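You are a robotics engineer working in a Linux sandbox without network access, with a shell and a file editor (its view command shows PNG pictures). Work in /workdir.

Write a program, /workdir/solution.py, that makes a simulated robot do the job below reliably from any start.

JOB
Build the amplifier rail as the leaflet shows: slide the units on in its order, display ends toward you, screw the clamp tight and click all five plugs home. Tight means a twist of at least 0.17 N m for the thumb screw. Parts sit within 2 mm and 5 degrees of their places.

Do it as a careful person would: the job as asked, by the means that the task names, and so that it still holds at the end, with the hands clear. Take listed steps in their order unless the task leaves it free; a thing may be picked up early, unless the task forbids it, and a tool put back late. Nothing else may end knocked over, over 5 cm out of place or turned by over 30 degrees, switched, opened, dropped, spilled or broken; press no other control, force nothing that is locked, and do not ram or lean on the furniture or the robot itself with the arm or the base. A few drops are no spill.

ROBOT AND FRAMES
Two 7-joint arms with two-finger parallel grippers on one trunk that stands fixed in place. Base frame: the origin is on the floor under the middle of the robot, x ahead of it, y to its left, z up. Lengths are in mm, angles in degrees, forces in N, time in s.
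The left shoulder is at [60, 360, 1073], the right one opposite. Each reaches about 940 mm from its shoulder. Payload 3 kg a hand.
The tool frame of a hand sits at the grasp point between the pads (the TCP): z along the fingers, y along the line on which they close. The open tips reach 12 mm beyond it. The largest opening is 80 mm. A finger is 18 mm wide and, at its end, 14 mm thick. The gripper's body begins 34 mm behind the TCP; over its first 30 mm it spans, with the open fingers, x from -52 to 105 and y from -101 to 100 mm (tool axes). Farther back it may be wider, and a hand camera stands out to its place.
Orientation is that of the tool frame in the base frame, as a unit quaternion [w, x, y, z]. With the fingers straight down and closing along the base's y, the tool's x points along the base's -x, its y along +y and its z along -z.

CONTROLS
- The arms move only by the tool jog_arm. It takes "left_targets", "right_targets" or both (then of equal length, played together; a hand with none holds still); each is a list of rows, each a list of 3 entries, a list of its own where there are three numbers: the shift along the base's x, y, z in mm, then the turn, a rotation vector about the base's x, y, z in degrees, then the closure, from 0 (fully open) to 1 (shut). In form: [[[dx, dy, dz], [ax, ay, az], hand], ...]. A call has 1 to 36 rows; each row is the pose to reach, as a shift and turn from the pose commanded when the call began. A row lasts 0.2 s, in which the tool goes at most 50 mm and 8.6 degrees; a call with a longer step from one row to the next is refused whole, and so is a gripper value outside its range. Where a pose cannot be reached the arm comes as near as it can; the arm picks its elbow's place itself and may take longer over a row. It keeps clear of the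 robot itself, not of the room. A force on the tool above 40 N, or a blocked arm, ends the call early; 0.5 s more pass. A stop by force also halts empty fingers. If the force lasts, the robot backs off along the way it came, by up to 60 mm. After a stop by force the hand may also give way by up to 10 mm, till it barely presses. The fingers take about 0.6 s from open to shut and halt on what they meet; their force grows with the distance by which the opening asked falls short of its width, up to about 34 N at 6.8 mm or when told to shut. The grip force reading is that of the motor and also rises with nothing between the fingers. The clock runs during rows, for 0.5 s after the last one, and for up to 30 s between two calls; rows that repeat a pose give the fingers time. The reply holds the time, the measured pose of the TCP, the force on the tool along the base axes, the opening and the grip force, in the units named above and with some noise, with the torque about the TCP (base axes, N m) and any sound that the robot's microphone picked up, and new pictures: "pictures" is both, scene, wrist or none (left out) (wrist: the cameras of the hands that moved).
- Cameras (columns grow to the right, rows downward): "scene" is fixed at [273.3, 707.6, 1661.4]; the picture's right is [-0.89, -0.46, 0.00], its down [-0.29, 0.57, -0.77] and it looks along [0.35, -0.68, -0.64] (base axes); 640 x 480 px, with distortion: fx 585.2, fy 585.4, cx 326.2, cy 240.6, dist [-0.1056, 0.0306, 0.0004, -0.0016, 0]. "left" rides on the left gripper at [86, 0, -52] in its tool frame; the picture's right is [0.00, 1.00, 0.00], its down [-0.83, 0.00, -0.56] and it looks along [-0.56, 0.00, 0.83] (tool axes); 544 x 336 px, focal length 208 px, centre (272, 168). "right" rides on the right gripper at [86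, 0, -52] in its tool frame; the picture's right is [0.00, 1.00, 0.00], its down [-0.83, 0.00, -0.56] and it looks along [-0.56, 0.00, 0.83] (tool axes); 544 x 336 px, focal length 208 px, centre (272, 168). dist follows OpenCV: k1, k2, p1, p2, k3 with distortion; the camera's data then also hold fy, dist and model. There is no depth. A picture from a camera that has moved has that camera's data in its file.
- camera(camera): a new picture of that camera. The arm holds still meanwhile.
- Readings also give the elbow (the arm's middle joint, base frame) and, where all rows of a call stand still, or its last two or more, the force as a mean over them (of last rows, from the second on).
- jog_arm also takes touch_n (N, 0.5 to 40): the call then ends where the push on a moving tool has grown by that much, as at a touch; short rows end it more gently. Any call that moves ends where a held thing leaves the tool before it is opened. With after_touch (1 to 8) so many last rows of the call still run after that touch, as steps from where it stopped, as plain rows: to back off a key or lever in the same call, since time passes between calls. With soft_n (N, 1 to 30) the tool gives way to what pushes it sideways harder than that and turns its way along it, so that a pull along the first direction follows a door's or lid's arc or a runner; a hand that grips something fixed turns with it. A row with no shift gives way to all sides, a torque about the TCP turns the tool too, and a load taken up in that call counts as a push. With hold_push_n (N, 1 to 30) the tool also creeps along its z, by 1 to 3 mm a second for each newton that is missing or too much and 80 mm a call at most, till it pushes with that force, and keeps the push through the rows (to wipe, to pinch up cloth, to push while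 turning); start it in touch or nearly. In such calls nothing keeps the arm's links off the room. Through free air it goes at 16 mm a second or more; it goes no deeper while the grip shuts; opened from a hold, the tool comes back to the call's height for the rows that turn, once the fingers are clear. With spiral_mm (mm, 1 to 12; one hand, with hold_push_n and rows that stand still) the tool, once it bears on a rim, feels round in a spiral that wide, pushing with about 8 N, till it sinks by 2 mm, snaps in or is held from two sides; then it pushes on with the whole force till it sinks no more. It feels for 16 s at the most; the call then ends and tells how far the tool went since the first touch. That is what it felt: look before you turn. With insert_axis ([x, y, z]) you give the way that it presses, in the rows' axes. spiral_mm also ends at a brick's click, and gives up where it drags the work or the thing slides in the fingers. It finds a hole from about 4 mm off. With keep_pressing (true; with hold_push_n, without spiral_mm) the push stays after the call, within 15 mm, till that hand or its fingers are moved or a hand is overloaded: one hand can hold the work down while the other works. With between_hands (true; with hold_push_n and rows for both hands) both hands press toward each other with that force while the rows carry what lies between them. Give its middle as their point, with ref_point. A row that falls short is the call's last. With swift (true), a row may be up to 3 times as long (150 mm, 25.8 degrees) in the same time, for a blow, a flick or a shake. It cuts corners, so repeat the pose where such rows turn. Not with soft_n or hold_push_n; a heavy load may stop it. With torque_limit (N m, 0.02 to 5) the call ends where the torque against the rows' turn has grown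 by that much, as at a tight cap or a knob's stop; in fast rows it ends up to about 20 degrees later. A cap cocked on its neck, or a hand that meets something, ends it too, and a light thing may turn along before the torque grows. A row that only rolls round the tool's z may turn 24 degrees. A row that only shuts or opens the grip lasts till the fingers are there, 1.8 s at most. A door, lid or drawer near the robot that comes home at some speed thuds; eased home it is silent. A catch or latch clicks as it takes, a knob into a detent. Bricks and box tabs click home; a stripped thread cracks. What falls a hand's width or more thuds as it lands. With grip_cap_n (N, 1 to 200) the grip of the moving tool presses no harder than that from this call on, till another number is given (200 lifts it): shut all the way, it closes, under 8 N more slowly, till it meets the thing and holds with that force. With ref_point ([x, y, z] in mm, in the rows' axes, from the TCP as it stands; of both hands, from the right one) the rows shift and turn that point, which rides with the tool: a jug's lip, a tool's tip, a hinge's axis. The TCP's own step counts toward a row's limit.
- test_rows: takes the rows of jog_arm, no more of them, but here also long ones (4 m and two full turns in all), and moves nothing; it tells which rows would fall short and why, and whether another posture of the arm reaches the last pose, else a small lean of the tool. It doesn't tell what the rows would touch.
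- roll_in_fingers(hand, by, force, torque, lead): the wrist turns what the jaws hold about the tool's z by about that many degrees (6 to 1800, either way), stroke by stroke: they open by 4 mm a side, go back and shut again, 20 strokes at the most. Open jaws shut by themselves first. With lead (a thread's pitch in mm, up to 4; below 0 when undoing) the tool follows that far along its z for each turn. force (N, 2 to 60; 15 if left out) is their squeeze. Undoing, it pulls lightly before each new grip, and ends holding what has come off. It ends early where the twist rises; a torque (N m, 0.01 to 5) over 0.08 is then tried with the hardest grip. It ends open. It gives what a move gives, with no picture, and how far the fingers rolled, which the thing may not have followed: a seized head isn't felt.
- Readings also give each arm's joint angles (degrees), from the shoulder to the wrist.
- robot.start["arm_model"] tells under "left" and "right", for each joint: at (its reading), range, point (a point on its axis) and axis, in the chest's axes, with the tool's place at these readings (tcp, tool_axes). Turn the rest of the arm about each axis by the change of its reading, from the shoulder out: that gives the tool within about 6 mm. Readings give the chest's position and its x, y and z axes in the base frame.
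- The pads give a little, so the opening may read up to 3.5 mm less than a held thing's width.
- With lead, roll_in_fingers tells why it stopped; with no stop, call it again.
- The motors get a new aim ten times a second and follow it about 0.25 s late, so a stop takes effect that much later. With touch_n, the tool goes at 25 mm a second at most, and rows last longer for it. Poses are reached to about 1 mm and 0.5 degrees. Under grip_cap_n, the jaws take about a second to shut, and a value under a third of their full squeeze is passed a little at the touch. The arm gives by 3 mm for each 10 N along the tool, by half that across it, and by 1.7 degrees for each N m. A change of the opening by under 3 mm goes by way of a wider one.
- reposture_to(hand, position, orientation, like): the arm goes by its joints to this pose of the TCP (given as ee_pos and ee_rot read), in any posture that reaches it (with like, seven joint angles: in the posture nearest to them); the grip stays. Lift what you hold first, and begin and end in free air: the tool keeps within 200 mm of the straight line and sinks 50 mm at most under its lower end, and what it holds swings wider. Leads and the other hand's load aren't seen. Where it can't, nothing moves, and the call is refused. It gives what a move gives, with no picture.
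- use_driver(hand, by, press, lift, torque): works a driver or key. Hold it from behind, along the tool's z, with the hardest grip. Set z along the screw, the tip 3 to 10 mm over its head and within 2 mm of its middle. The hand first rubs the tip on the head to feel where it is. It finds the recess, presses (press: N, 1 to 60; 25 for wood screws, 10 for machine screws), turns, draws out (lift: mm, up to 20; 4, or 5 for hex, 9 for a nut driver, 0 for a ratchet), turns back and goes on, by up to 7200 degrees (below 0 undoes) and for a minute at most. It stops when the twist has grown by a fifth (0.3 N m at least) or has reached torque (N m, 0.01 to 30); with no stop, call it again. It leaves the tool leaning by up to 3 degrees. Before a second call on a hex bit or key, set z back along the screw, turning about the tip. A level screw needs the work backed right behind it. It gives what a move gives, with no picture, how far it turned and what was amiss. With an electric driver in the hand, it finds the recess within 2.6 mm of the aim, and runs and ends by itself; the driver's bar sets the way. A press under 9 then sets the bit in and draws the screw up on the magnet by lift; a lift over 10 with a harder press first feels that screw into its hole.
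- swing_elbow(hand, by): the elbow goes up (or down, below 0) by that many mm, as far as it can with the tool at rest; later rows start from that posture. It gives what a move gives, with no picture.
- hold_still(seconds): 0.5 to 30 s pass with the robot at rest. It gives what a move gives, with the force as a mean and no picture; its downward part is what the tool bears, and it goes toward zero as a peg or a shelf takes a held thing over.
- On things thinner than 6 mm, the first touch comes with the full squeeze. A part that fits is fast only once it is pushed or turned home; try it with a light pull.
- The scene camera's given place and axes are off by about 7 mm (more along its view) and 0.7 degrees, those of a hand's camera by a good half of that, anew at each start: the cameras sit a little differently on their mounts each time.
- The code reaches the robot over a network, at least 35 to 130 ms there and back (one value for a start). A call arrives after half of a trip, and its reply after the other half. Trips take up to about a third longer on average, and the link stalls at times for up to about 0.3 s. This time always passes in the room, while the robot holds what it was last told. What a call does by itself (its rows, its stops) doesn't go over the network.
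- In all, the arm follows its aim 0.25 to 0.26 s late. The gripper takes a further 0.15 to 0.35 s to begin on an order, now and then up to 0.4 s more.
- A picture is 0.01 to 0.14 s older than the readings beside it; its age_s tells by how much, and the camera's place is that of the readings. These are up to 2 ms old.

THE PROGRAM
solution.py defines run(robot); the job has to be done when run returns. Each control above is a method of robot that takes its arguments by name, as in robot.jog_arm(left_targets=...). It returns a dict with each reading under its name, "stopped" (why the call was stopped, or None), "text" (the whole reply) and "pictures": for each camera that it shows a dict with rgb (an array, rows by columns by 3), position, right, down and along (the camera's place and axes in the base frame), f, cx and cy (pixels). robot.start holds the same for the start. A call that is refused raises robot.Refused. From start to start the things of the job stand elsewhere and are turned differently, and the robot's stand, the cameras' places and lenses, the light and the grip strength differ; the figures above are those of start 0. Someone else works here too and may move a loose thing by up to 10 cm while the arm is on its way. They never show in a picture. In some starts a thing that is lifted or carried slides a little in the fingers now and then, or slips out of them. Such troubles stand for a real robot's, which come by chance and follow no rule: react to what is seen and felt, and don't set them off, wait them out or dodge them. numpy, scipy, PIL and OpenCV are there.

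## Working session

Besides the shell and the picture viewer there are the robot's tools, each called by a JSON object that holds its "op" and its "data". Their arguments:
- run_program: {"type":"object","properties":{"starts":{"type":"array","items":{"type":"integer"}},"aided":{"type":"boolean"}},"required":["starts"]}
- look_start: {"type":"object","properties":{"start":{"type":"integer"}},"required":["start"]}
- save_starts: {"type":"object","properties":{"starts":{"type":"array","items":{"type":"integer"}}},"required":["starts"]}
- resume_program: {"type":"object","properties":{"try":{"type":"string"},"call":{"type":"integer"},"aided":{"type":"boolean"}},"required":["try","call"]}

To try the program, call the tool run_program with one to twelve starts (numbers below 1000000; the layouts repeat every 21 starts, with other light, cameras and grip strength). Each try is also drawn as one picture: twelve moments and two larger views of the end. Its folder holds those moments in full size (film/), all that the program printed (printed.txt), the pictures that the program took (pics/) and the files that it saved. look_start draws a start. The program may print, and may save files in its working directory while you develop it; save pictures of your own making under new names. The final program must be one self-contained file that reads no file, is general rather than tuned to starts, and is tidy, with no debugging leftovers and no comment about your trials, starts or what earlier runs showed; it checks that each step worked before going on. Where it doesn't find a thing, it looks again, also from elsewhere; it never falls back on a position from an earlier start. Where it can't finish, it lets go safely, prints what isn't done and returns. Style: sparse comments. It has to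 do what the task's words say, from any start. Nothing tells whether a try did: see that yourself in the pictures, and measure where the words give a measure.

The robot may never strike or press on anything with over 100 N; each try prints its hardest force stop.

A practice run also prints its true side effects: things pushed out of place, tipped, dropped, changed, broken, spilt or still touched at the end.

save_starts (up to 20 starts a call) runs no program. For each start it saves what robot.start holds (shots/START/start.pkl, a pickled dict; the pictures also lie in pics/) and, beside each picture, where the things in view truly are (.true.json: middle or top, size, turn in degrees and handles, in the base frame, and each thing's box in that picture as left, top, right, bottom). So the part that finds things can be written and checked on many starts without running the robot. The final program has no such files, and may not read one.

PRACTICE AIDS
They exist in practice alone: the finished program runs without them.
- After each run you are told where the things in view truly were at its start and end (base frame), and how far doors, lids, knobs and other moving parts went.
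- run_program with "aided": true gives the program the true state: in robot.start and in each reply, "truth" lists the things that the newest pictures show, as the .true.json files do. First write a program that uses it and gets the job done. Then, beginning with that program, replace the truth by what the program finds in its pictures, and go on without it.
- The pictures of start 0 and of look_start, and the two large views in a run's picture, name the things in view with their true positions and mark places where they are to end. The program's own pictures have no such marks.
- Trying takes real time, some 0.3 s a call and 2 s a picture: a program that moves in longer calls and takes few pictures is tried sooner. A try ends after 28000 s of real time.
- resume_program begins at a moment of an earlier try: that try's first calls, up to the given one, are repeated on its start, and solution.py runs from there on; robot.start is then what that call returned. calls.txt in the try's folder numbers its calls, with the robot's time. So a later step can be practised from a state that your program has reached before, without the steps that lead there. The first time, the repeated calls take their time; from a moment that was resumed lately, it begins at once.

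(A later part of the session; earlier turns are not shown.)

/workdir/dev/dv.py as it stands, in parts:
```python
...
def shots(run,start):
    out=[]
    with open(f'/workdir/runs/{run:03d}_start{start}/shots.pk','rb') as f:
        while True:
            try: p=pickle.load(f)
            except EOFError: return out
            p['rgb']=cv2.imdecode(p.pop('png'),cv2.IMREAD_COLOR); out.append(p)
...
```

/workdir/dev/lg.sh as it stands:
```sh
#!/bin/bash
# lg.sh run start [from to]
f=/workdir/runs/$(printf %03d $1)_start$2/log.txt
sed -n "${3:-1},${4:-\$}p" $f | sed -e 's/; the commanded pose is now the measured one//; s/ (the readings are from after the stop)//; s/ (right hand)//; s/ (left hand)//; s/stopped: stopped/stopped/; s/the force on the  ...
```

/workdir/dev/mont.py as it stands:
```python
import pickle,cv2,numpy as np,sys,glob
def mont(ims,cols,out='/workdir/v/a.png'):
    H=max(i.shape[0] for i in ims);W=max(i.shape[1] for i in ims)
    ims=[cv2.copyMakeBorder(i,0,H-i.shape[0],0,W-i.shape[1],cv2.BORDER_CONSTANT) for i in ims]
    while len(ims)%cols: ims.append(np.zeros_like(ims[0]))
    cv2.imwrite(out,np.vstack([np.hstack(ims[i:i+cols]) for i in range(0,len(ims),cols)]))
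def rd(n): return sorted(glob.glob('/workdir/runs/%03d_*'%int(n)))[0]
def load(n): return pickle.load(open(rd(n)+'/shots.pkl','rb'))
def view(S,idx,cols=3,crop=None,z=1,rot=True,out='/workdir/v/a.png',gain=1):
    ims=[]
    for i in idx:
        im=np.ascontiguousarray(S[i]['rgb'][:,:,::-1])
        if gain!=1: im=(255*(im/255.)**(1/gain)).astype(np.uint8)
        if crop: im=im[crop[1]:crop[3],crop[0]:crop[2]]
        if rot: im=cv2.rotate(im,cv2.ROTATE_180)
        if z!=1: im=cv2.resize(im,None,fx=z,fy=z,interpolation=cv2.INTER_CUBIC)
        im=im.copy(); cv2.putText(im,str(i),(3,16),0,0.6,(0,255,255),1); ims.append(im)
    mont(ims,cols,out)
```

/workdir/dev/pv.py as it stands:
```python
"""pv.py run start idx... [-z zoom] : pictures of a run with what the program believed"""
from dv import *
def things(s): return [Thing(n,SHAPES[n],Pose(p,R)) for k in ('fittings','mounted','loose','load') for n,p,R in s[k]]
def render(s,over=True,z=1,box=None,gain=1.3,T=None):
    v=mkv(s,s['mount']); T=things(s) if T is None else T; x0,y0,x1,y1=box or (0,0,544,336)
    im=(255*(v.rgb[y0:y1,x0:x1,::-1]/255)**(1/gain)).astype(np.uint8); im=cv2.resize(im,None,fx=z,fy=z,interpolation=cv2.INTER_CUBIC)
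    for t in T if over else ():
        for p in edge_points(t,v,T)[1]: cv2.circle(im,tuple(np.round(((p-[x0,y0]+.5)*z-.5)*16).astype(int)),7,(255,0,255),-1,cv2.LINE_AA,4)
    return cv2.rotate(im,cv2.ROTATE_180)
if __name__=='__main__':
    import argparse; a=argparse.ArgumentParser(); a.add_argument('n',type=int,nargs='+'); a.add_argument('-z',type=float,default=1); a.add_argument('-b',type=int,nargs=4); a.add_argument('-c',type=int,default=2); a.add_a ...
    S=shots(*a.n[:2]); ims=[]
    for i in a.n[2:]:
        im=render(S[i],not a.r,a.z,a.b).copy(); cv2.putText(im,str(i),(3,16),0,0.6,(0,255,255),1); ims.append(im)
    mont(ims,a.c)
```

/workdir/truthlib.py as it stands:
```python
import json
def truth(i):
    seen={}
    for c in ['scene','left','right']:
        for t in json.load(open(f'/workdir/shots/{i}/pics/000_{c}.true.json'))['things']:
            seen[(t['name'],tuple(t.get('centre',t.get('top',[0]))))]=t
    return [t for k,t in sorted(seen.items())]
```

```bash
cd /workdir/dev; python pv.py 27 28 34 34 -z 2 -b 110 100 440 336 && cp ../v/a.png ../v/b.png; python - <<'E'
from pv import *
ims=[]
S=shots(27,28); ims.append(render(S[34],False,2,(110,100,440,336))); ims.append(render(S[34],True,2,(110,100,440,336)))
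for st,i in ((48,36),(50,61),(23,48),(30,69)):
    S=shots(27,st); ims.append(render(S[i],False,2,(110,100,440,336),gain=2.2))
mont(ims,2)
E
```

```text
(no output)
```

View /workdir/v/a.png

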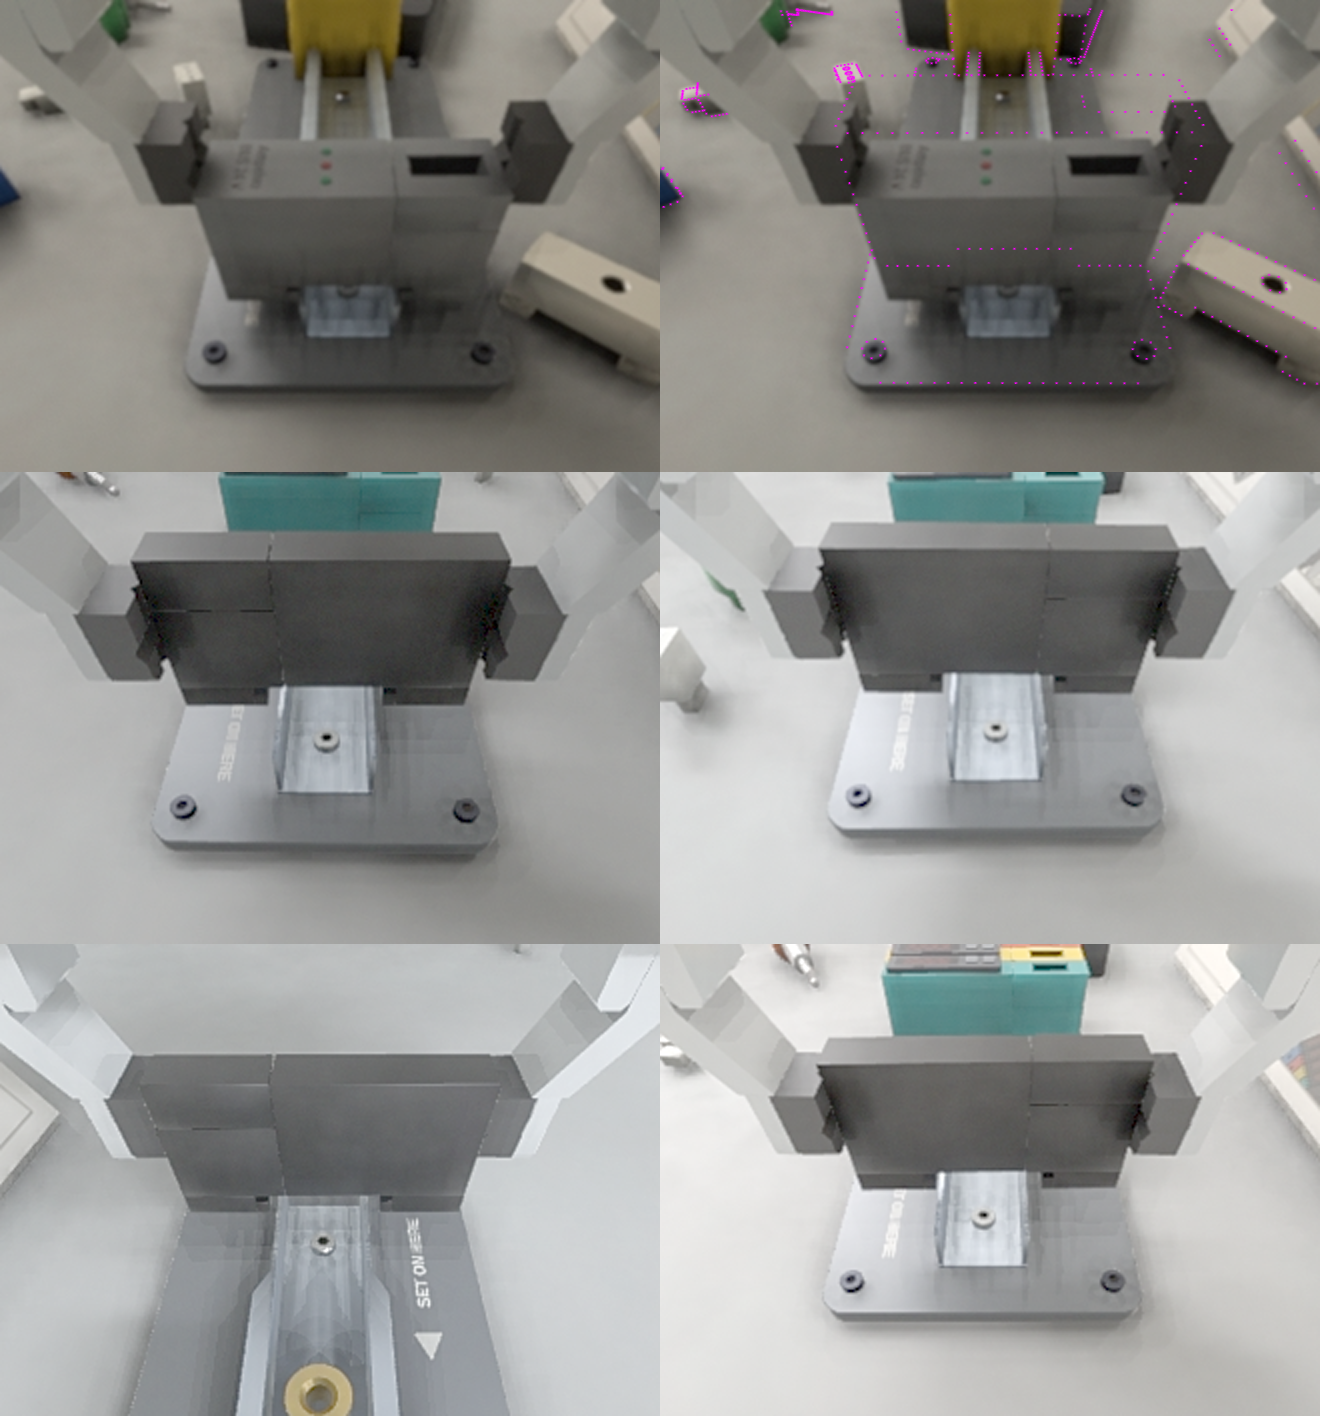

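```bash
cd /workdir; f() { W=180 dev/lg.sh "$@" | grep -v "^ [a-z]* *[a-z]*@" | grep -v "= None *$\|^ \[\|= \[view\|tuck\|None elbow\|= \[[a-z ]*@" ; }; f 27 50 17 190
```

```text
 80 slide_on gateway on the rail
 80 plan_shift gateway@[118.4 61. 18.1] yaw2 tilt0 q0.36/0.46 3
 80 = [right, grip[-0. 0. 21.] z[0.26 0. -0.97] w72, pose[300. -60. 0.]] 0s
 80 hover right gateway@[118.4 61. 18.1] yaw2 tilt0 q0.36/0.46 grip[-0. 0. 21.] z[0.26 0. -0.97] w72 3
 119 pic 16
 119 seen gateway@[119.1 60.7 18.1] yaw2 tilt0 q0.34/0.41
 119 grasp right gateway@[119.1 60.7 18.1] yaw2 tilt0 q0.36/0.46 grip[-0. 0. 21.] z[0.26 0. -0.97] w72
 128 = None w 72.1 F [0.1 0.2 -0.2] 0s
 130 put_down right pose[300. -60. 0.]
 135 pic 17
 135 = view gateway@[300.3 -56.3 31.2] yaw20 tilt1 q0.36/0.52 grip[-1.1 1.6 23.6] z[0.26 0. -0.97] w72 w 72.1 0s
 141 > r [299.1 -61.7 22.3] load [300.1 -60. -1.3] F [0.7 -0.6 0.9] w 72.1 elbow 318.0 | stopped in row 10: touch
 144 hover right gateway@[300.1 -60. 18.1] yaw20 tilt0 q0.00/0.00 grip[0. 0. 27.] z[0. 0. -1.] w72 3
 155 pic 18
 155 seen gateway@[299.7 -62.3 18.1] yaw19 tilt0 q0.37/0.47
 155 grasp right gateway@[299.7 -62.3 18.1] yaw19 tilt0 q0.00/0.00 grip[0. 0. 27.] z[0. 0. -1.] w72
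 164 = None w 72.0 F [0.7 -0.3 -0.6] 0s
 172 pic 19
 172 = view gateway@[143. 3.5 43.6] yaw-89 tilt0 q0.00/0.73 grip[3.1 -1.6 29.8] z[-0. -0.01 -1.] w72 w 72.0 0s
 172 = None [775.2 -38.44 740.] -89.96 0s
 172 set_on gateway on the rail 0
 178 > r [149.9 -1.4 44.] load [146.8 0.2 14.1] F [0.9 -0.5 -0.3] w 72.0 elbow 236.0 | stopped in row 10: touch
 179 slide gateway on the rail
 181 > r [137.3 -1. 44.9] load [134.2 0.6 15.] F [0.8 0.1 -2.] w 72.0 elbow 235.7 | stopped in row 7: touch
 185 > r [115.7 -0.8 43.4] load [112.4 1. 13.6] F [3.7 -0.7 -3.9] w 72.0 elbow 225.4 | stopped in row 9: touch
 188 > r [115.3 -0.5 43.6] load [112. 1.4 13.8] F [0.2 0.3 -3.3] w 72.0 elbow 227.0 | stopped in row 4: touch
 192 !! the gateway sticks on the rail
 192 !! the gateway sticks on the rail
 192 recover the gateway sticks on the rail
 195 put_away right
 206 > r [300.8 -63.1 28.8] load [300.1 -59.8 -1.1] F [0.1 0.5 0.9] w 72.0 elbow 272.8 | stopped in row 10: touch
 209 slide_on gateway on the rail
 209 hover right gateway@[300.1 -59.8 18.1] yaw-140 tilt0 q0.00/0.00 grip[0. 0. 27.] z[0. 0. -1.] w72 3
 212 pic 20
 212 seen gateway@[301.4 -61.2 18.1] yaw-144 tilt0 q0.21/0.29
 212 !! the gateway is not where it was
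 212 !! the gateway is not where it was
 212 recover the gateway is not where it was
 212 views_of [715.59 -338.56 758.1]
 215 pic 21
 220 pic 22
 228 pic 23
 228 take_stock [view, view, view] [[565.59 865.59]
 228 slide_on gateway on the rail
 228 hover right gateway@[151.3 -45.6 27.7] yaw0 tilt23 q0.47/0.42 grip[0. 0. 27.] z[0. 0. -1.] w72 3
 250 pic 24
 250 seen gateway@[151.9 -45.9 27.7] yaw-1 tilt23 q0.09/0.05
 250 !! the gateway is not where it was
 250 !! the gateway is not where it was
 250 recover the gateway is not where it was
 250 views_of [729.72 -189.78 767.68]
 253 pic 25
 258 pic 26
 263 pic 27
 263 take_stock [view, view, view] [[579.72 879.72]
 263 seen_in gateway on the rail [view, view, view]
 263 = gateway@[18.5 -0.2 33.] yaw-90 tilt1 q0.08/0.20 0s
 263 slide_on gateway on the rail
 263 hover right gateway@[299.9 -62.8 18.1] yaw-140 tilt0 q0.48/0.43 grip[0. 0. 27.] z[0. 0. -1.] w72 3
 278 pic 28
 278 seen gateway@[302.3 -63. 18.1] yaw-140 tilt0 q0.32/0.36
 278 grasp right gateway@[302.3 -63. 18.1] yaw-140 tilt0 q0.48/0.43 grip[0. 0. 27.] z[0. 0. -1.] w72
 287 = None w 71.6 F [0. 0.2 -0.6] 0s
 294 pic 29
 294 = view gateway@[144.4 1.6 44.3] yaw-90 tilt0 q0.48/0.73 grip[3.6 -1.5 29.1] z[0. 0. -1.] w72 w 71.6 0s
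 294 = None [775. -38.26 740.] -90.01 0s
 294 set_on gateway on the rail 0
 298 > r [148.8 -2.3 48.] load [145.3 -0.9 18.9] F [1.5 -0.5 -1.1] w 71.6 elbow 265.5 | stopped in row 6: touch
 300 pic 30
 300 = view gateway@[146. -1.8 44.2] yaw-90 tilt0 q0.48/0.75 grip[3.6 -1.6 29.1] z[0. 0. -1.] w72 w 71.6 0s
 300 = None [775.01 -38.37 740.] -90.11 0s
 305 > r [151.3 -1.6 46.4] load [147.7 0.1 17.3] F [0.8 0.3 0.2] w 71.6 elbow 265.8 | stopped in row 10: touch
 307 pic 31
 307 = view gateway@[146.8 0.1 44.1] yaw-90 tilt0 q0.48/0.74 grip[3.5 -1.6 29.1] z[0. 0. -1.] w72 w 71.6 0s
 307 = None [775.54 -37.9 740.] -90.16 0s
 313 > r [151. -1.1 42.] load [147.4 0.6 13.] F [0.1 0.2 -0.6] w 71.6 elbow 263.9 | stopped in row 13: touch
 314 slide gateway on the rail
 331 pic 32
 331 = None [776.4 -39.19 740.] -90.10 0s
 331 seen_in gateway on the rail [view]
 331 = gateway@[11.7 0.6 32.5] yaw-90 tilt1 q0.27/0.50 0s
 331 slide_on blue amplifier on the rail
 331 hover right blue amplifier@[285.4 -152.8 18.8] yaw135 tilt0 q0.79/0.46 grip[5. 0. 27.] z[0. 0. -1.] w72 3
 339 pic 33
 339 seen blue amplifier@[285.6 -153.2 18.8] yaw136 tilt0 q0.82/0.45
 339 grasp right blue amplifier@[285.6 -153.2 18.8] yaw136 tilt0 q0.79/0.46 grip[5. 0. 27.] z[0. 0. -1.] w72
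 348 = None w 71.7 F [-0.6 0.2 0.8] 0s
 351 > r [261.1 -130.1 89.9] load [262.7 -126.5 61.6] F [-0.3 0.4 0.7] w 0.1 elbow 258.6 | stopped in row 7: the held thing left the tool
 351 !! stopped in row 7: the held thing left the tool
 351 recover stopped in row 7: the held thing left the tool
 355 views_of [649.44 -301.56 820.4]
 357 pic 34
 362 pic 35
 367 pic 36
 367 take_stock [view, view, view] [[565.34 799.44]
 367 slide_on blue amplifier on the rail
```

```bash
cd /workdir; f() { W=180 dev/lg.sh "$@" | grep -v "^ [a-z]* *[a-z]*@" | grep -v "= None *$\|^ \[\|= \[view\|tuck\|None elbow\|= \[[a-z ]*@\|pic [0-9]*$\|views_of\|take_stock" ; }; grep -h mounts runs/027_start*/log.txt | sed 's/.*mounts//; s/ [0-9]*s$//' | uniq; f 27 50 190 520 | cut -c1-165
```

```text
 [-4.11  1.81  7.98  0.3  -0.22 -0.49] [-1.55  3.73 -3.57 -0.6   0.06 -0.28]
 [-3.68  0.29 -4.28 -0.27 -0.08  0.35] [-0.82 -2.38 -0.8  -0.4  -0.36  0.62]
 [ 3.63 -2.34 -2.18 -0.73  0.24 -0.01] [-0.17  1.48  4.69 -0.13  0.22 -0.12]
 [-3.29  0.74 -4.39  0.31  0.37 -0.15] [ 4.4  -2.42 -1.06  0.15  0.57  0.11]
 [-3.45  2.45  6.15  0.23  0.06  0.05] [-0.98 -0.27  1.07  0.41 -0.26  0.03]
 [-0.54 -4.08  5.5  -0.44  0.07  0.07] [-1.25 -1.87 -4.61 -0.39 -0.25  0.21]
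 367 slide_on blue amplifier on the rail
 367 hover right blue amplifier@[282.5 -150.7 18.8] yaw146 tilt0 q0.87/0.46 grip[5. 0. 27.] z[0. 0. -1.] w72 3
 379 seen blue amplifier@[283.1 -151.4 18.8] yaw145 tilt0 q0.85/0.45
 379 grasp right blue amplifier@[283.1 -151.4 18.8] yaw145 tilt0 q0.87/0.46 grip[5. 0. 27.] z[0. 0. -1.] w72
 388 = None w 71.6 F [0.3 0.3 -0.7] 0s
 397 = view blue amplifier@[143.5 1.7 45.3] yaw-90 tilt9 q0.87/0.49 grip[9.9 -1.5 26.8] z[-0.15 -0. -0.99] w72 w 71.6 0s
 397 = None [775.45 -38.56 740.] -90.12 0s
 397 set_on blue amplifier on the rail 0
 403 > r [155.6 -0.9 40.9] load [145.8 0.6 14.1] F [0. 0.1 -0.2] w 71.6 elbow 279.3 | stopped in row 12: touch
 404 slide blue amplifier on the rail
 406 > r [137.6 -0.5 41.] load [127.8 1.1 14.2] F [1.1 -1.5 -0.1] w 71.6 elbow 275.5 | stopped in row 8: touch
 409 > r [137.2 -0.5 42.6] load [127.4 1.2 15.8] F [3.3 -1. -1.4] w 71.6 elbow 272.6 | stopped in row 5: touch
 425 = None [776.43 -39.46 740.] -90.06 0s
 425 seen_in blue amplifier on the rail [view]
 425 = blue amplifier@[29.4 -0.4 33.1] yaw-91 tilt1 q0.81/0.60 0s
 425 slide_on red amplifier on the rail
 425 hover right red amplifier@[399.6 2. 18.8] yaw91 tilt0 q0.70/0.48 grip[5. 0. 27.] z[0. 0. -1.] w72 3
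 435 seen red amplifier@[398.5 0.9 18.8] yaw91 tilt0 q0.82/0.42
 435 grasp right red amplifier@[398.5 0.9 18.8] yaw91 tilt0 q0.70/0.48 grip[5. 0. 27.] z[0. 0. -1.] w72
 444 = None w 71.8 F [0. 0.3 0.5] 0s
 455 = view red amplifier@[142.6 0.1 47.2] yaw-90 tilt1 q0.70/0.73 grip[5.6 -1.6 28.6] z[0.01 0.01 -1.] w72 w 71.8 0s
 455 = None [777.4 -38.1 740.] -89.99 0s
 455 set_on red amplifier on the rail 0
 461 > r [153.2 -1.6 41.9] load [147.8 -0. 13.2] F [-1. 0.2 -0.1] w 71.8 elbow 258.4 | stopped in row 12: touch
 462 slide red amplifier on the rail
 472 > r [45.5 -1.8 42.3] load [40.1 -0.4 13.6] F [-5.5 -2.1 0.7] w 71.8 elbow 213.9 | stopped in row 23: touch
 476 = None [776.73 -37.42 740.] -89.98 0s
 476 seen_in red amplifier on the rail [view]
 476 = red amplifier@[43.3 -0.4 33.5] yaw-90 tilt1 q0.88/0.68 0s
 476 slide_on yellow amplifier on the rail
 476 hover right yellow amplifier@[366.7 -133.1 18.8] yaw81 tilt0 q0.73/0.44 grip[5. 0. 27.] z[0. 0. -1.] w72 3
 487 seen yellow amplifier@[367.3 -134.5 18.8] yaw82 tilt0 q0.80/0.46
 487 grasp right yellow amplifier@[367.3 -134.5 18.8] yaw82 tilt0 q0.73/0.44 grip[5. 0. 27.] z[0. 0. -1.] w72
 496 = None w 71.4 F [0.1 -0.5 0.] 0s
 506 = view yellow amplifier@[146.5 2.2 45.9] yaw-90 tilt0 q0.73/0.71 grip[5.8 -1.6 28.4] z[0. 0.01 -1.] w72 w 71.4 0s
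 506 = None [777.42 -38.2 740.] -89.94 0s
 506 set_on yellow amplifier on the rail 0
 512 > r [151.2 -1.5 45.2] load [145.5 -0.2 16.8] F [-0.2 0.1 0.1] w 71.4 elbow 259.3 | stopped in row 8: touch
 513 = view yellow amplifier@[146.4 -0.3 45.1] yaw-90 tilt1 q0.73/0.73 grip[5.8 -1.7 28.4] z[0. 0.01 -1.] w72 w 71.4 0s
 513 = None [777.41 -38.16 740.] -89.94 0s
 518 > r [153.3 -2. 46.1] load [147.5 -0.3 17.7] F [-0.2 -0.1 -0.9] w 71.4 elbow 263.1 | stopped in row 9: touch
 520 = view yellow amplifier@[147.9 0.4 43.7] yaw-90 tilt0 q0.73/0.73 grip[5.8 -1.7 28.4] z[0. 0.01 -1.] w72 w 71.4 0s
 520 = None [777.56 -38.64 740.] -89.93 0s
 525 > r [151.5 -1. 46.6] load [145.6 0.8 18.2] F [-0.4 0. -0.3] w 71.4 elbow 261.4 | stopped in row 9: touch
 526 = view yellow amplifier@[147.1 0.2 44.1] yaw-90 tilt0 q0.73/0.73 grip[5.8 -1.8 28.4] z[0. 0.01 -1.] w72 w 71.4 0s
 526 = None [777.43 -38.28 740.] -89.90 0s
 533 > r [151.7 -1.9 41.6] load [145.9 -0.1 13.2] F [0.8 0. -0.5] w 71.4 elbow 262.7 | stopped in row 13: touch
 534 slide yellow amplifier on the rail
 548 = None [776.66 -37.55 740.] -89.89 0s
 548 seen_in yellow amplifier on the rail [view]
 548 = yellow amplifier@[54.6 -0.4 33.4] yaw-90 tilt1 q0.83/0.57 0s
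 548 slide_on teal amplifier on the rail
 548 hover right teal amplifier@[465.8 -140.8 18.8] yaw-175 tilt0 q0.70/0.42 grip[5. 0. 27.] z[0. 0. -1.] w72 3
 554 seen teal amplifier@[466.3 -142.7 18.8] yaw-176 tilt0 q0.80/0.42
 554 grasp right teal amplifier@[466.3 -142.7 18.8] yaw-176 tilt0 q0.70/0.42 grip[5. 0. 27.] z[0. 0. -1.] w72
 564 = None w 71.3 F [-0.3 1.3 1.1] 0s
 571 = view teal amplifier@[144.3 0.1 46.2] yaw-90 tilt0 q0.70/0.75 grip[7.5 -1.5 28.3] z[0. 0. -1.] w72 w 71.3 0s
 571 = None [777.36 -38.36 740.] -89.88 0s
 571 set_on teal amplifier on the rail 0
 578 > r [153.8 -1.7 41.6] load [146.3 -0.2 13.3] F [0.2 -0.4 -0.5] w 71.3 elbow 263.0 | stopped in row 13: touch
 578 slide teal amplifier on the rail
 581 > r [128.8 -2.1 41.4] load [121.2 -0.7 13.1] F [-4.8 1.2 3.] w 71.3 elbow 253.3 | stopped in row 9: touch
 584 > r [128.7 -1.9 41.7] load [121.1 -0.6 13.4] F [-3.6 1.1 -0.5] w 71.3 elbow 253.3 | stopped in row 4: touch
 586 > r [128.5 -2.1 41.4] load [120.9 -0.8 13.1] F [-5.9 2.1 2.1] w 71.3 elbow 256.0 | stopped in row 4: touch
 590 !! the teal amplifier sticks on the rail
 590 !! the teal amplifier sticks on the rail
 590 recover the teal amplifier sticks on the rail
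 593 put_away right
 604 > r [319.5 -66.8 26.7] load [315.9 -60.3 -1.7] F [-0.3 0.5 -0.6] w 71.3 elbow 307.9 | stopped in row 10: touch
 608 slide_on teal amplifier on the rail
 608 hover right teal amplifier@[315.9 -60.3 18.8] yaw-140 tilt0 q0.00/0.00 grip[5. 0. 27.] z[0. 0. -1.] w72 3
 611 seen teal amplifier@[315.6 -63.1 18.8] yaw-140 tilt0 q0.86/0.46
 611 grasp right teal amplifier@[315.6 -63.1 18.8] yaw-140 tilt0 q0.00/0.00 grip[5. 0. 27.] z[0. 0. -1.] w72
 620 = None w 71.3 F [-0.6 0.1 0.3] 0s
 625 > r [149.3 0. 90.3] load [145.2 0. 63.5] F [0. -0.1 0.6] w 0.0 elbow 271.3 | stopped in row 11: the held thing left the tool
 625 !! stopped in row 11: the held thing left the tool
 625 recover stopped in row 11: the held thing left the tool
 640 seen_in teal amplifier on the rail [view, view, view]
 640 = teal amplifier@[67.2 -0.6 33.7] yaw-91 tilt2 q0.22/0.34 0s
 640 slide_on teal amplifier on the rail
 640 hover right teal amplifier@[127.7 -26.7 34.4] yaw-28 tilt18 q0.71/0.47 grip[5. 0. 27.] z[0. 0. -1.] w72 3
 660 seen teal amplifier@[125.3 -26.9 34.1] yaw-30 tilt18 q0.73/0.61
 660 grasp right teal amplifier@[125.3 -26.9 34.1] yaw-30 tilt18 q0.71/0.47 grip[5. 0. 27.] z[0. 0. -1.] w72
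 669 = None w 71.7 F [-0.2 -0.4 -0.9] 0s
 677 = view teal amplifier@[145.1 0.5 47.7] yaw-90 tilt3 q0.71/0.65 grip[7.3 -1.2 27.9] z[0.05 0.01 -1.] w72 w 71.7 0s
 677 = None [777.29 -38.06 740.] -89.88 0s
 677 set_on teal amplifier on the rail 0
 682 > r [151.7 -1.3 41.1] load [144.5 -0.2 13.2] F [0. 0.1 -0.6] w 71.7 elbow 208.2 | stopped in row 12: touch
 682 slide teal amplifier on the rail
 692 > r [72. -1.8 41.3] load [64.8 -0.8 13.4] F [-4.7 -2.1 1.9] w 71.7 elbow 185.0 | stopped in row 22: touch
 696 = None [776.55 -38.08 740.] -89.89 0s
 696 seen_in teal amplifier on the rail [view]
 696 = teal amplifier@[67.3 -0.1 33.7] yaw-89 tilt1 q0.88/0.59 0s
 696 slide_on end unit on the rail
 696 plan_shift end unit@[355.8 164.8 18.] yaw-17 tilt0 q0.78/0.48 3
 696 plan_shift end unit@[355.8 164.8 18.] yaw-17 tilt0 q0.78/0.48 1.5
 696 plan_shift end unit@[355.8 164.8 18.] yaw-17 tilt0 q0.78/0.48 0.5
 696 plan_shift end unit@[355.8 164.8 18.] yaw-17 tilt0 q0.78/0.48 1.5
 696 = [right, grip[0. -10.8 41.7] z[-0. 0.71 -0.71] w12 twist-45, pose[360. -0. 0.]] 1s
 696 hover right end unit@[355.8 164.8 18.] yaw-17 tilt0 q0.78/0.48 grip[0. -10.8 41.7] z[-0. 0.71 -0.71] w12 twist-45 1.5
 706 seen end unit@[355.6 167.2 18.] yaw-16 tilt0 q0.62/0.46
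 706 grasp right end unit@[355.6 167.2 18.] yaw-16 tilt0 q0.78/0.48 grip[0. -10.8 41.7] z[-0. 0.71 -0.71] w12 twist-45
 715 = None w 11.4 F [-0.4 -0.3 2.5] 0s
 716 put_down right pose[360. -0. 0.]
 724 = view end unit@[359.8 1.8 35.] yaw-40 tilt4 q0.78/0.48 grip[-0.8 -11.1 40.7] z[-0. 0.66 -0.75] w12 w 11.1 0s
 728 > r [368.7 -7.2 45.7] load [360.8 0.5 5.] F [-0.1 0.4 0.8] w 11.1 elbow 340.3 | stopped in row 3: touch
 732 hover right end unit@[360.8 0.5 18.] yaw-40 tilt0 q0.00/0.00 grip[5. 0. 27.] z[0. 0. -1.] w72 3
 740 seen end unit@[359. 2.1 18.] yaw-40 tilt0 q0.66/0.48
 740 grasp right end unit@[359. 2.1 18.] yaw-40 tilt0 q0.00/0.00 grip[5. 0. 27.] z[0. 0. -1.] w72
 749 = None w 71.5 F [-1. 0. 0.3] 0s
 756 = view end unit@[143.7 -0.1 44.] yaw-91 tilt0 q0.00/0.72 grip[9.1 -1.5 29.6] z[0. 0.01 -1.] w72 w 71.5 0s
 756 = None [776.93 -38.21 740.] -89.86 0s
 756 set_on end unit on the rail 0
 762 > r [155.2 -1.6 42.3] load [146. -0.1 12.7] F [0.5 1.2 -1.1] w 71.5 elbow 184.1 | stopped in row 13: touch
 763 slide end unit on the rail
 776 = None [776.37 -37.59 740.] -89.87 0s
 776 seen_in end unit on the rail [view]
 776 = end unit@[78.8 -0.7 32.7] yaw-90 tilt1 q0.71/0.59 0s
 776 slide_on clamp on the rail
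 776 hover right clamp@[265.2 33.7 10.] yaw-113 tilt0 q0.76/0.53 grip[5. 0. 17.] z[0. 0. -1.] w50 3
 782 seen clamp@[264.4 34.1 10.] yaw-113 tilt0 q0.74/0.53
 782 grasp right clamp@[264.4 34.1 10.] yaw-113 tilt0 q0.76/0.53 grip[5. 0. 17.] z[0. 0. -1.] w50
 790 = None w 49.6 F [0.2 -0.2 1.3] 0s
 796 = view clamp@[145.9 1.5 37.5] yaw-90 tilt1 q0.76/0.58 grip[4.6 -1.1 17.5] z[-0.02 0. -1.] w50 w 49.6 0s
 796 = None [777.23 -38.29 740.] -89.81 0s
 796 set_on clamp on the rail 0
 801 > r [150.8 -1.7 35.6] load [146.3 -0.6 18.1] F [-0.1 -0.2 -0.7] w 49.6 elbow 191.8 | stopped in row 8: touch
 802 = view clamp@[143.1 1.8 35.6] yaw-90 tilt0 q0.76/0.77 grip[7. -1.7 18.7] z[-0. 0. -1.] w50 w 49.6 0s
 802 = None [777.22 -37.91 740.] -89.81 0s
 808 > r [152.8 -1.9 31.7] load [145.8 -0.2 13.1] F [0.2 -0.4 0.8] w 49.6 elbow 190.9 | stopped in row 13: touch
 808 slide clamp on the rail
 821 = None [777.45 -37.6 740.] -89.80 0s
 821 seen_in clamp on the rail [view]
 821 = clamp@[94.4 -0.4 24.9] yaw-90 tilt1 q0.54/0.46 0s
 821 screw_tight screw in the clamp
 821 stand_screw screw in the clamp
 821 hover right screw@[12.8 -115.7 8.8] yaw146 tilt79 q0.52/0.42 grip[-3.4 0. 51.7] z[0.56 0. -0.83] w23 3
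 827 seen screw@[13. -114.1 8.8] yaw147 tilt79 q0.60/0.64
 827 grasp right screw@[13. -114.1 8.8] yaw147 tilt79 q0.52/0.42 grip[-3.4 0. 51.7] z[0.56 0. -0.83] w23
 836 = None w 23.1 F [-0.8 0.1 -0.4] 0s
 843 = view screw@[92.6 1.2 80.5] yaw60 tilt7 q0.52/0.58 grip[-4.4 1.3 50.8] z[0.45 0. -0.89] w23 w 23.1 0s
 843 = None [776.85 -37.38 740.] -89.87 0s
 843 over_hole screw in the clamp 150
 847 = view screw@[94. -0.6 68.1] yaw60 tilt1 q0.52/0.63 grip[-4.4 1.3 50.6] z[0.43 0. -0.9] w23 w 23.1 0s
 847 = None [776.87 -37.44 740.] -89.89 0s
 850 = None load [94.1 -0.5 38.] 0s
 852 > r [98.4 -3.1 85.6] load [95. 0.1 35.] F [-0.1 -0.3 -0.4] w 23.1 elbow 242.0 | stopped in row 6: touch
 853 over_hole screw in the clamp 150
 856 = view screw@[93.6 -0.2 69.1] yaw60 tilt1 q0.52/0.62 grip[-4.4 1.3 50.6] z[0.43 0. -0.9] w23 w 23.1 0s
 856 = None [777.08 -37.14 740.] -89.95 0s
 859 = None load [92.8 0.5 36.5] 0s
 859 feel_in 6
 864 > r [94.9 -3. 70.7] load [91.5 0.6 20.2] F [0.4 -1.1 0.5] w 22.9 elbow 241.1 | the right tool went since the first touch: [-0.7, 0.6, -14.7] stopped in row 3: i
 866 > r [94.9 -3. 70.8] load [91.6 0.8 20.3] F [0.2 -0.5 -0.7] w 22.9 elbow 241.1 | stopped in row 4: touch
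 873 = None [776.44 -36.29 740.] -89.92 0s
 873 seen_in screw in the clamp [view]
 873 = screw@[93.5 -0.5 45.8] yaw-90 tilt1 q0.68/0.73 0s
 945 > r [94.9 -1.6 70.3] load F [0.4 -0.4 0.3] w 35.3 elbow 185.3 | fingers rolled: 1110.0 strokes: 7
 953 = None [776.48 -36.42 740.] -89.91 0s
 953 seen_in screw in the clamp [view]
 953 = screw@[93.6 -0.4 42.6] yaw-90 tilt1 q0.67/0.73 0s
 1000 > r [95.1 -1.5 67.5] load F [-0.2 1.2 0.1] w 35.3 elbow 259.5 | fingers rolled: 570.0 strokes: 5
 1002 = None [776.32 -36.36 740.] -89.89 0s
 1002 seen_in screw in the clamp [view]
 1002 = screw@[93.6 -0.5 41.3] yaw-90 tilt0 q0.69/0.71 0s
 1016 > r [96.4 -0.6 69.3] load F [0.5 0.3 0.1] w 35.3 elbow 195.9 | fingers rolled: 200.0 strokes: 2
 1023 = None [776.46 -36.36 740.] -89.89 0s
 1023 seen_in screw in the clamp [view]
 1023 = screw@[93.5 -0.5 40.8] yaw-90 tilt1 q0.67/0.71 0s
 1037 > r [95.9 -1.7 69.2] load F [0.8 -0.3 -0.5] w 35.7 elbow 192.3 | fingers rolled: 200.0 strokes: 2
 1044 = None [776.4 -36.42 740.] -89.85 0s
 1044 seen_in screw in the clamp [view]
 1044 = screw@[93.6 -0.6 40.1] yaw-90 tilt1 q0.66/0.70 0s
 1066 > r [95. -1.9 69.9] load F [-1. 0.7 0.1] w 36.6 elbow 242.8 | fingers rolled: 110.0 strokes: 3 stopped: the twist at the wrist rose to the torque asked for
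 1069 = None [776.31 -36.42 740.] -89.84 0s
 1069 seen_in screw in the clamp [view]
 1069 = screw@[93.5 -0.4 39.9] yaw-90 tilt0 q0.66/0.73 0s
 1069 !! the screw in the clamp is not in its place
 1069 recover the screw in the clamp is not in its place
 1082 seen_in screw in the clamp [view, view, view]
 1082 = screw@[94.7 -0.3 42.2] yaw-90 tilt2 q0.51/0.46 0s
 1082 screw_tight screw in the clamp
 1093 = None [775.97 -36.28 740.] -89.80 0s
 1093 seen_in screw in the clamp [view]
 1093 = screw@[93.5 -0.3 39.9] yaw-90 tilt0 q0.66/0.74 0s
 1093 !! the screw in the clamp is not in its place
 1093 recover the screw in the clamp is not in its place
```

```bash
cd /workdir/dev; grep -n "def shots\|def mkv\|def bench\|def see\|class Fake" -A9 dv.py cal.py | head -80; cat rj.py
```

```text
dv.py:7:def mkview(s,mount):
dv.py-8-    tool=Pose(s['tcp'],s['R']); w=s['hands'][s['hand']][2] if 'hands' in s else 80
dv.py-9-    return View(s,mount,tool,w)
dv.py-10-def draw(view,things,others=(),z=4,pad=14,gain=1.3,box=None):
dv.py-11-    U=[edge_points(t,view,list(others)+list(things)) for t in things]
dv.py-12-    uv=np.vstack([u[1] for u in U])
dv.py-13-    if not len(uv): return np.zeros((10,10,3),np.uint8)
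dv.py-14-    lo=np.maximum(uv.min(0)-pad,0).astype(int); hi=np.minimum(uv.max(0)+pad,view.size).astype(int)
dv.py-15-    if box is not None: lo,hi=np.array(box[:2]),np.array(box[2:])
dv.py-16-    im=(255*(view.rgb[lo[1]:hi[1],lo[0]:hi[0],::-1]/255)**(1/gain)).astype(np.uint8)
--
dv.py:52:def shots(run,start):
dv.py-53-    out=[]
dv.py-54-    with open(f'/workdir/runs/{run:03d}_start{start}/shots.pk','rb') as f:
dv.py-55-        while True:
dv.py-56-            try: p=pickle.load(f)
dv.py-57-            except EOFError: return out
dv.py-58-            p['rgb']=cv2.imdecode(p.pop('png'),cv2.IMREAD_COLOR); out.append(p)
dv.py:59:def mkv(s,mount): return View(s,mount,Pose(s['tcp'],s['R']),s['opening'])
dv.py-60-np.set_printoptions(suppress=True,linewidth=170)
--
cal.py:4:class Fake:
cal.py-5-    def __init__(s,n): s.start=pickle.load(open(f'/workdir/shots/{n%21}/start.pkl','rb'))
cal.py:6:def bench(n): return Bench(Fake(n))
cal.py:7:def see(b,s):
cal.py-8-    arm=b.left if s['hand']=='left' else b.right
cal.py-9-    arm.look=lambda: mkv(s,arm.mount)
cal.py-10-    return b.look(arm)
cal.py-11-if __name__=='__main__':
cal.py-12-  b=bench(0); a=b.right; q=np.array([9.4,13.7,5.2,124.9,-1.9,41.5,15.8])
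cal.py-13-  for q in (q,np.array([-7.9,54.9,-0.3,59.,0.4,66.2,-8.7])):
cal.py-14-   for d in (40,70,100):
cal.py-15-    q2=a.swivel(q,d); print(d,q2.round(),a.chain(q2)[1][3].round(),(a.chain((q+q2)/2)[0].p-a.chain(q)[0].p).round(1))
cal.py-16-  for n in NOM:
from pv import *
from cal import Fake
def restore(S,i,n):
    s=S[i]; j=Job(Fake(n)); mk=lambda k:[Thing(a,SHAPES[a],Pose(p,R)) for a,p,R in s[k]]
    j.fittings,j.mounted,j.loose=mk('fittings'),mk('mounted'),mk('loose'); j.rail=j.fittings[0]
    j.room=[Thing("bench", BENCH, j.rail.pose), Thing("walls", WALLS, j.rail.pose)]; j.todo=PLACES[len(j.mounted):]
    return j
def view(j,s):
    arm=j.left if s['hand']=='left' else j.right; arm.mount[:]=s['mount']; arm.look=lambda: mkv(s,arm.mount); return j.look(arm)
def d(j,t): return '%s@%s yaw%.0f tilt%.1f q%.2f/%.2f'%(t.name,j.rail.pose.local(t.pose.p).round(1),heading(t.pose.R[:,0]),angle(t.pose.R[:,2],Z),t.score,t.support)
```

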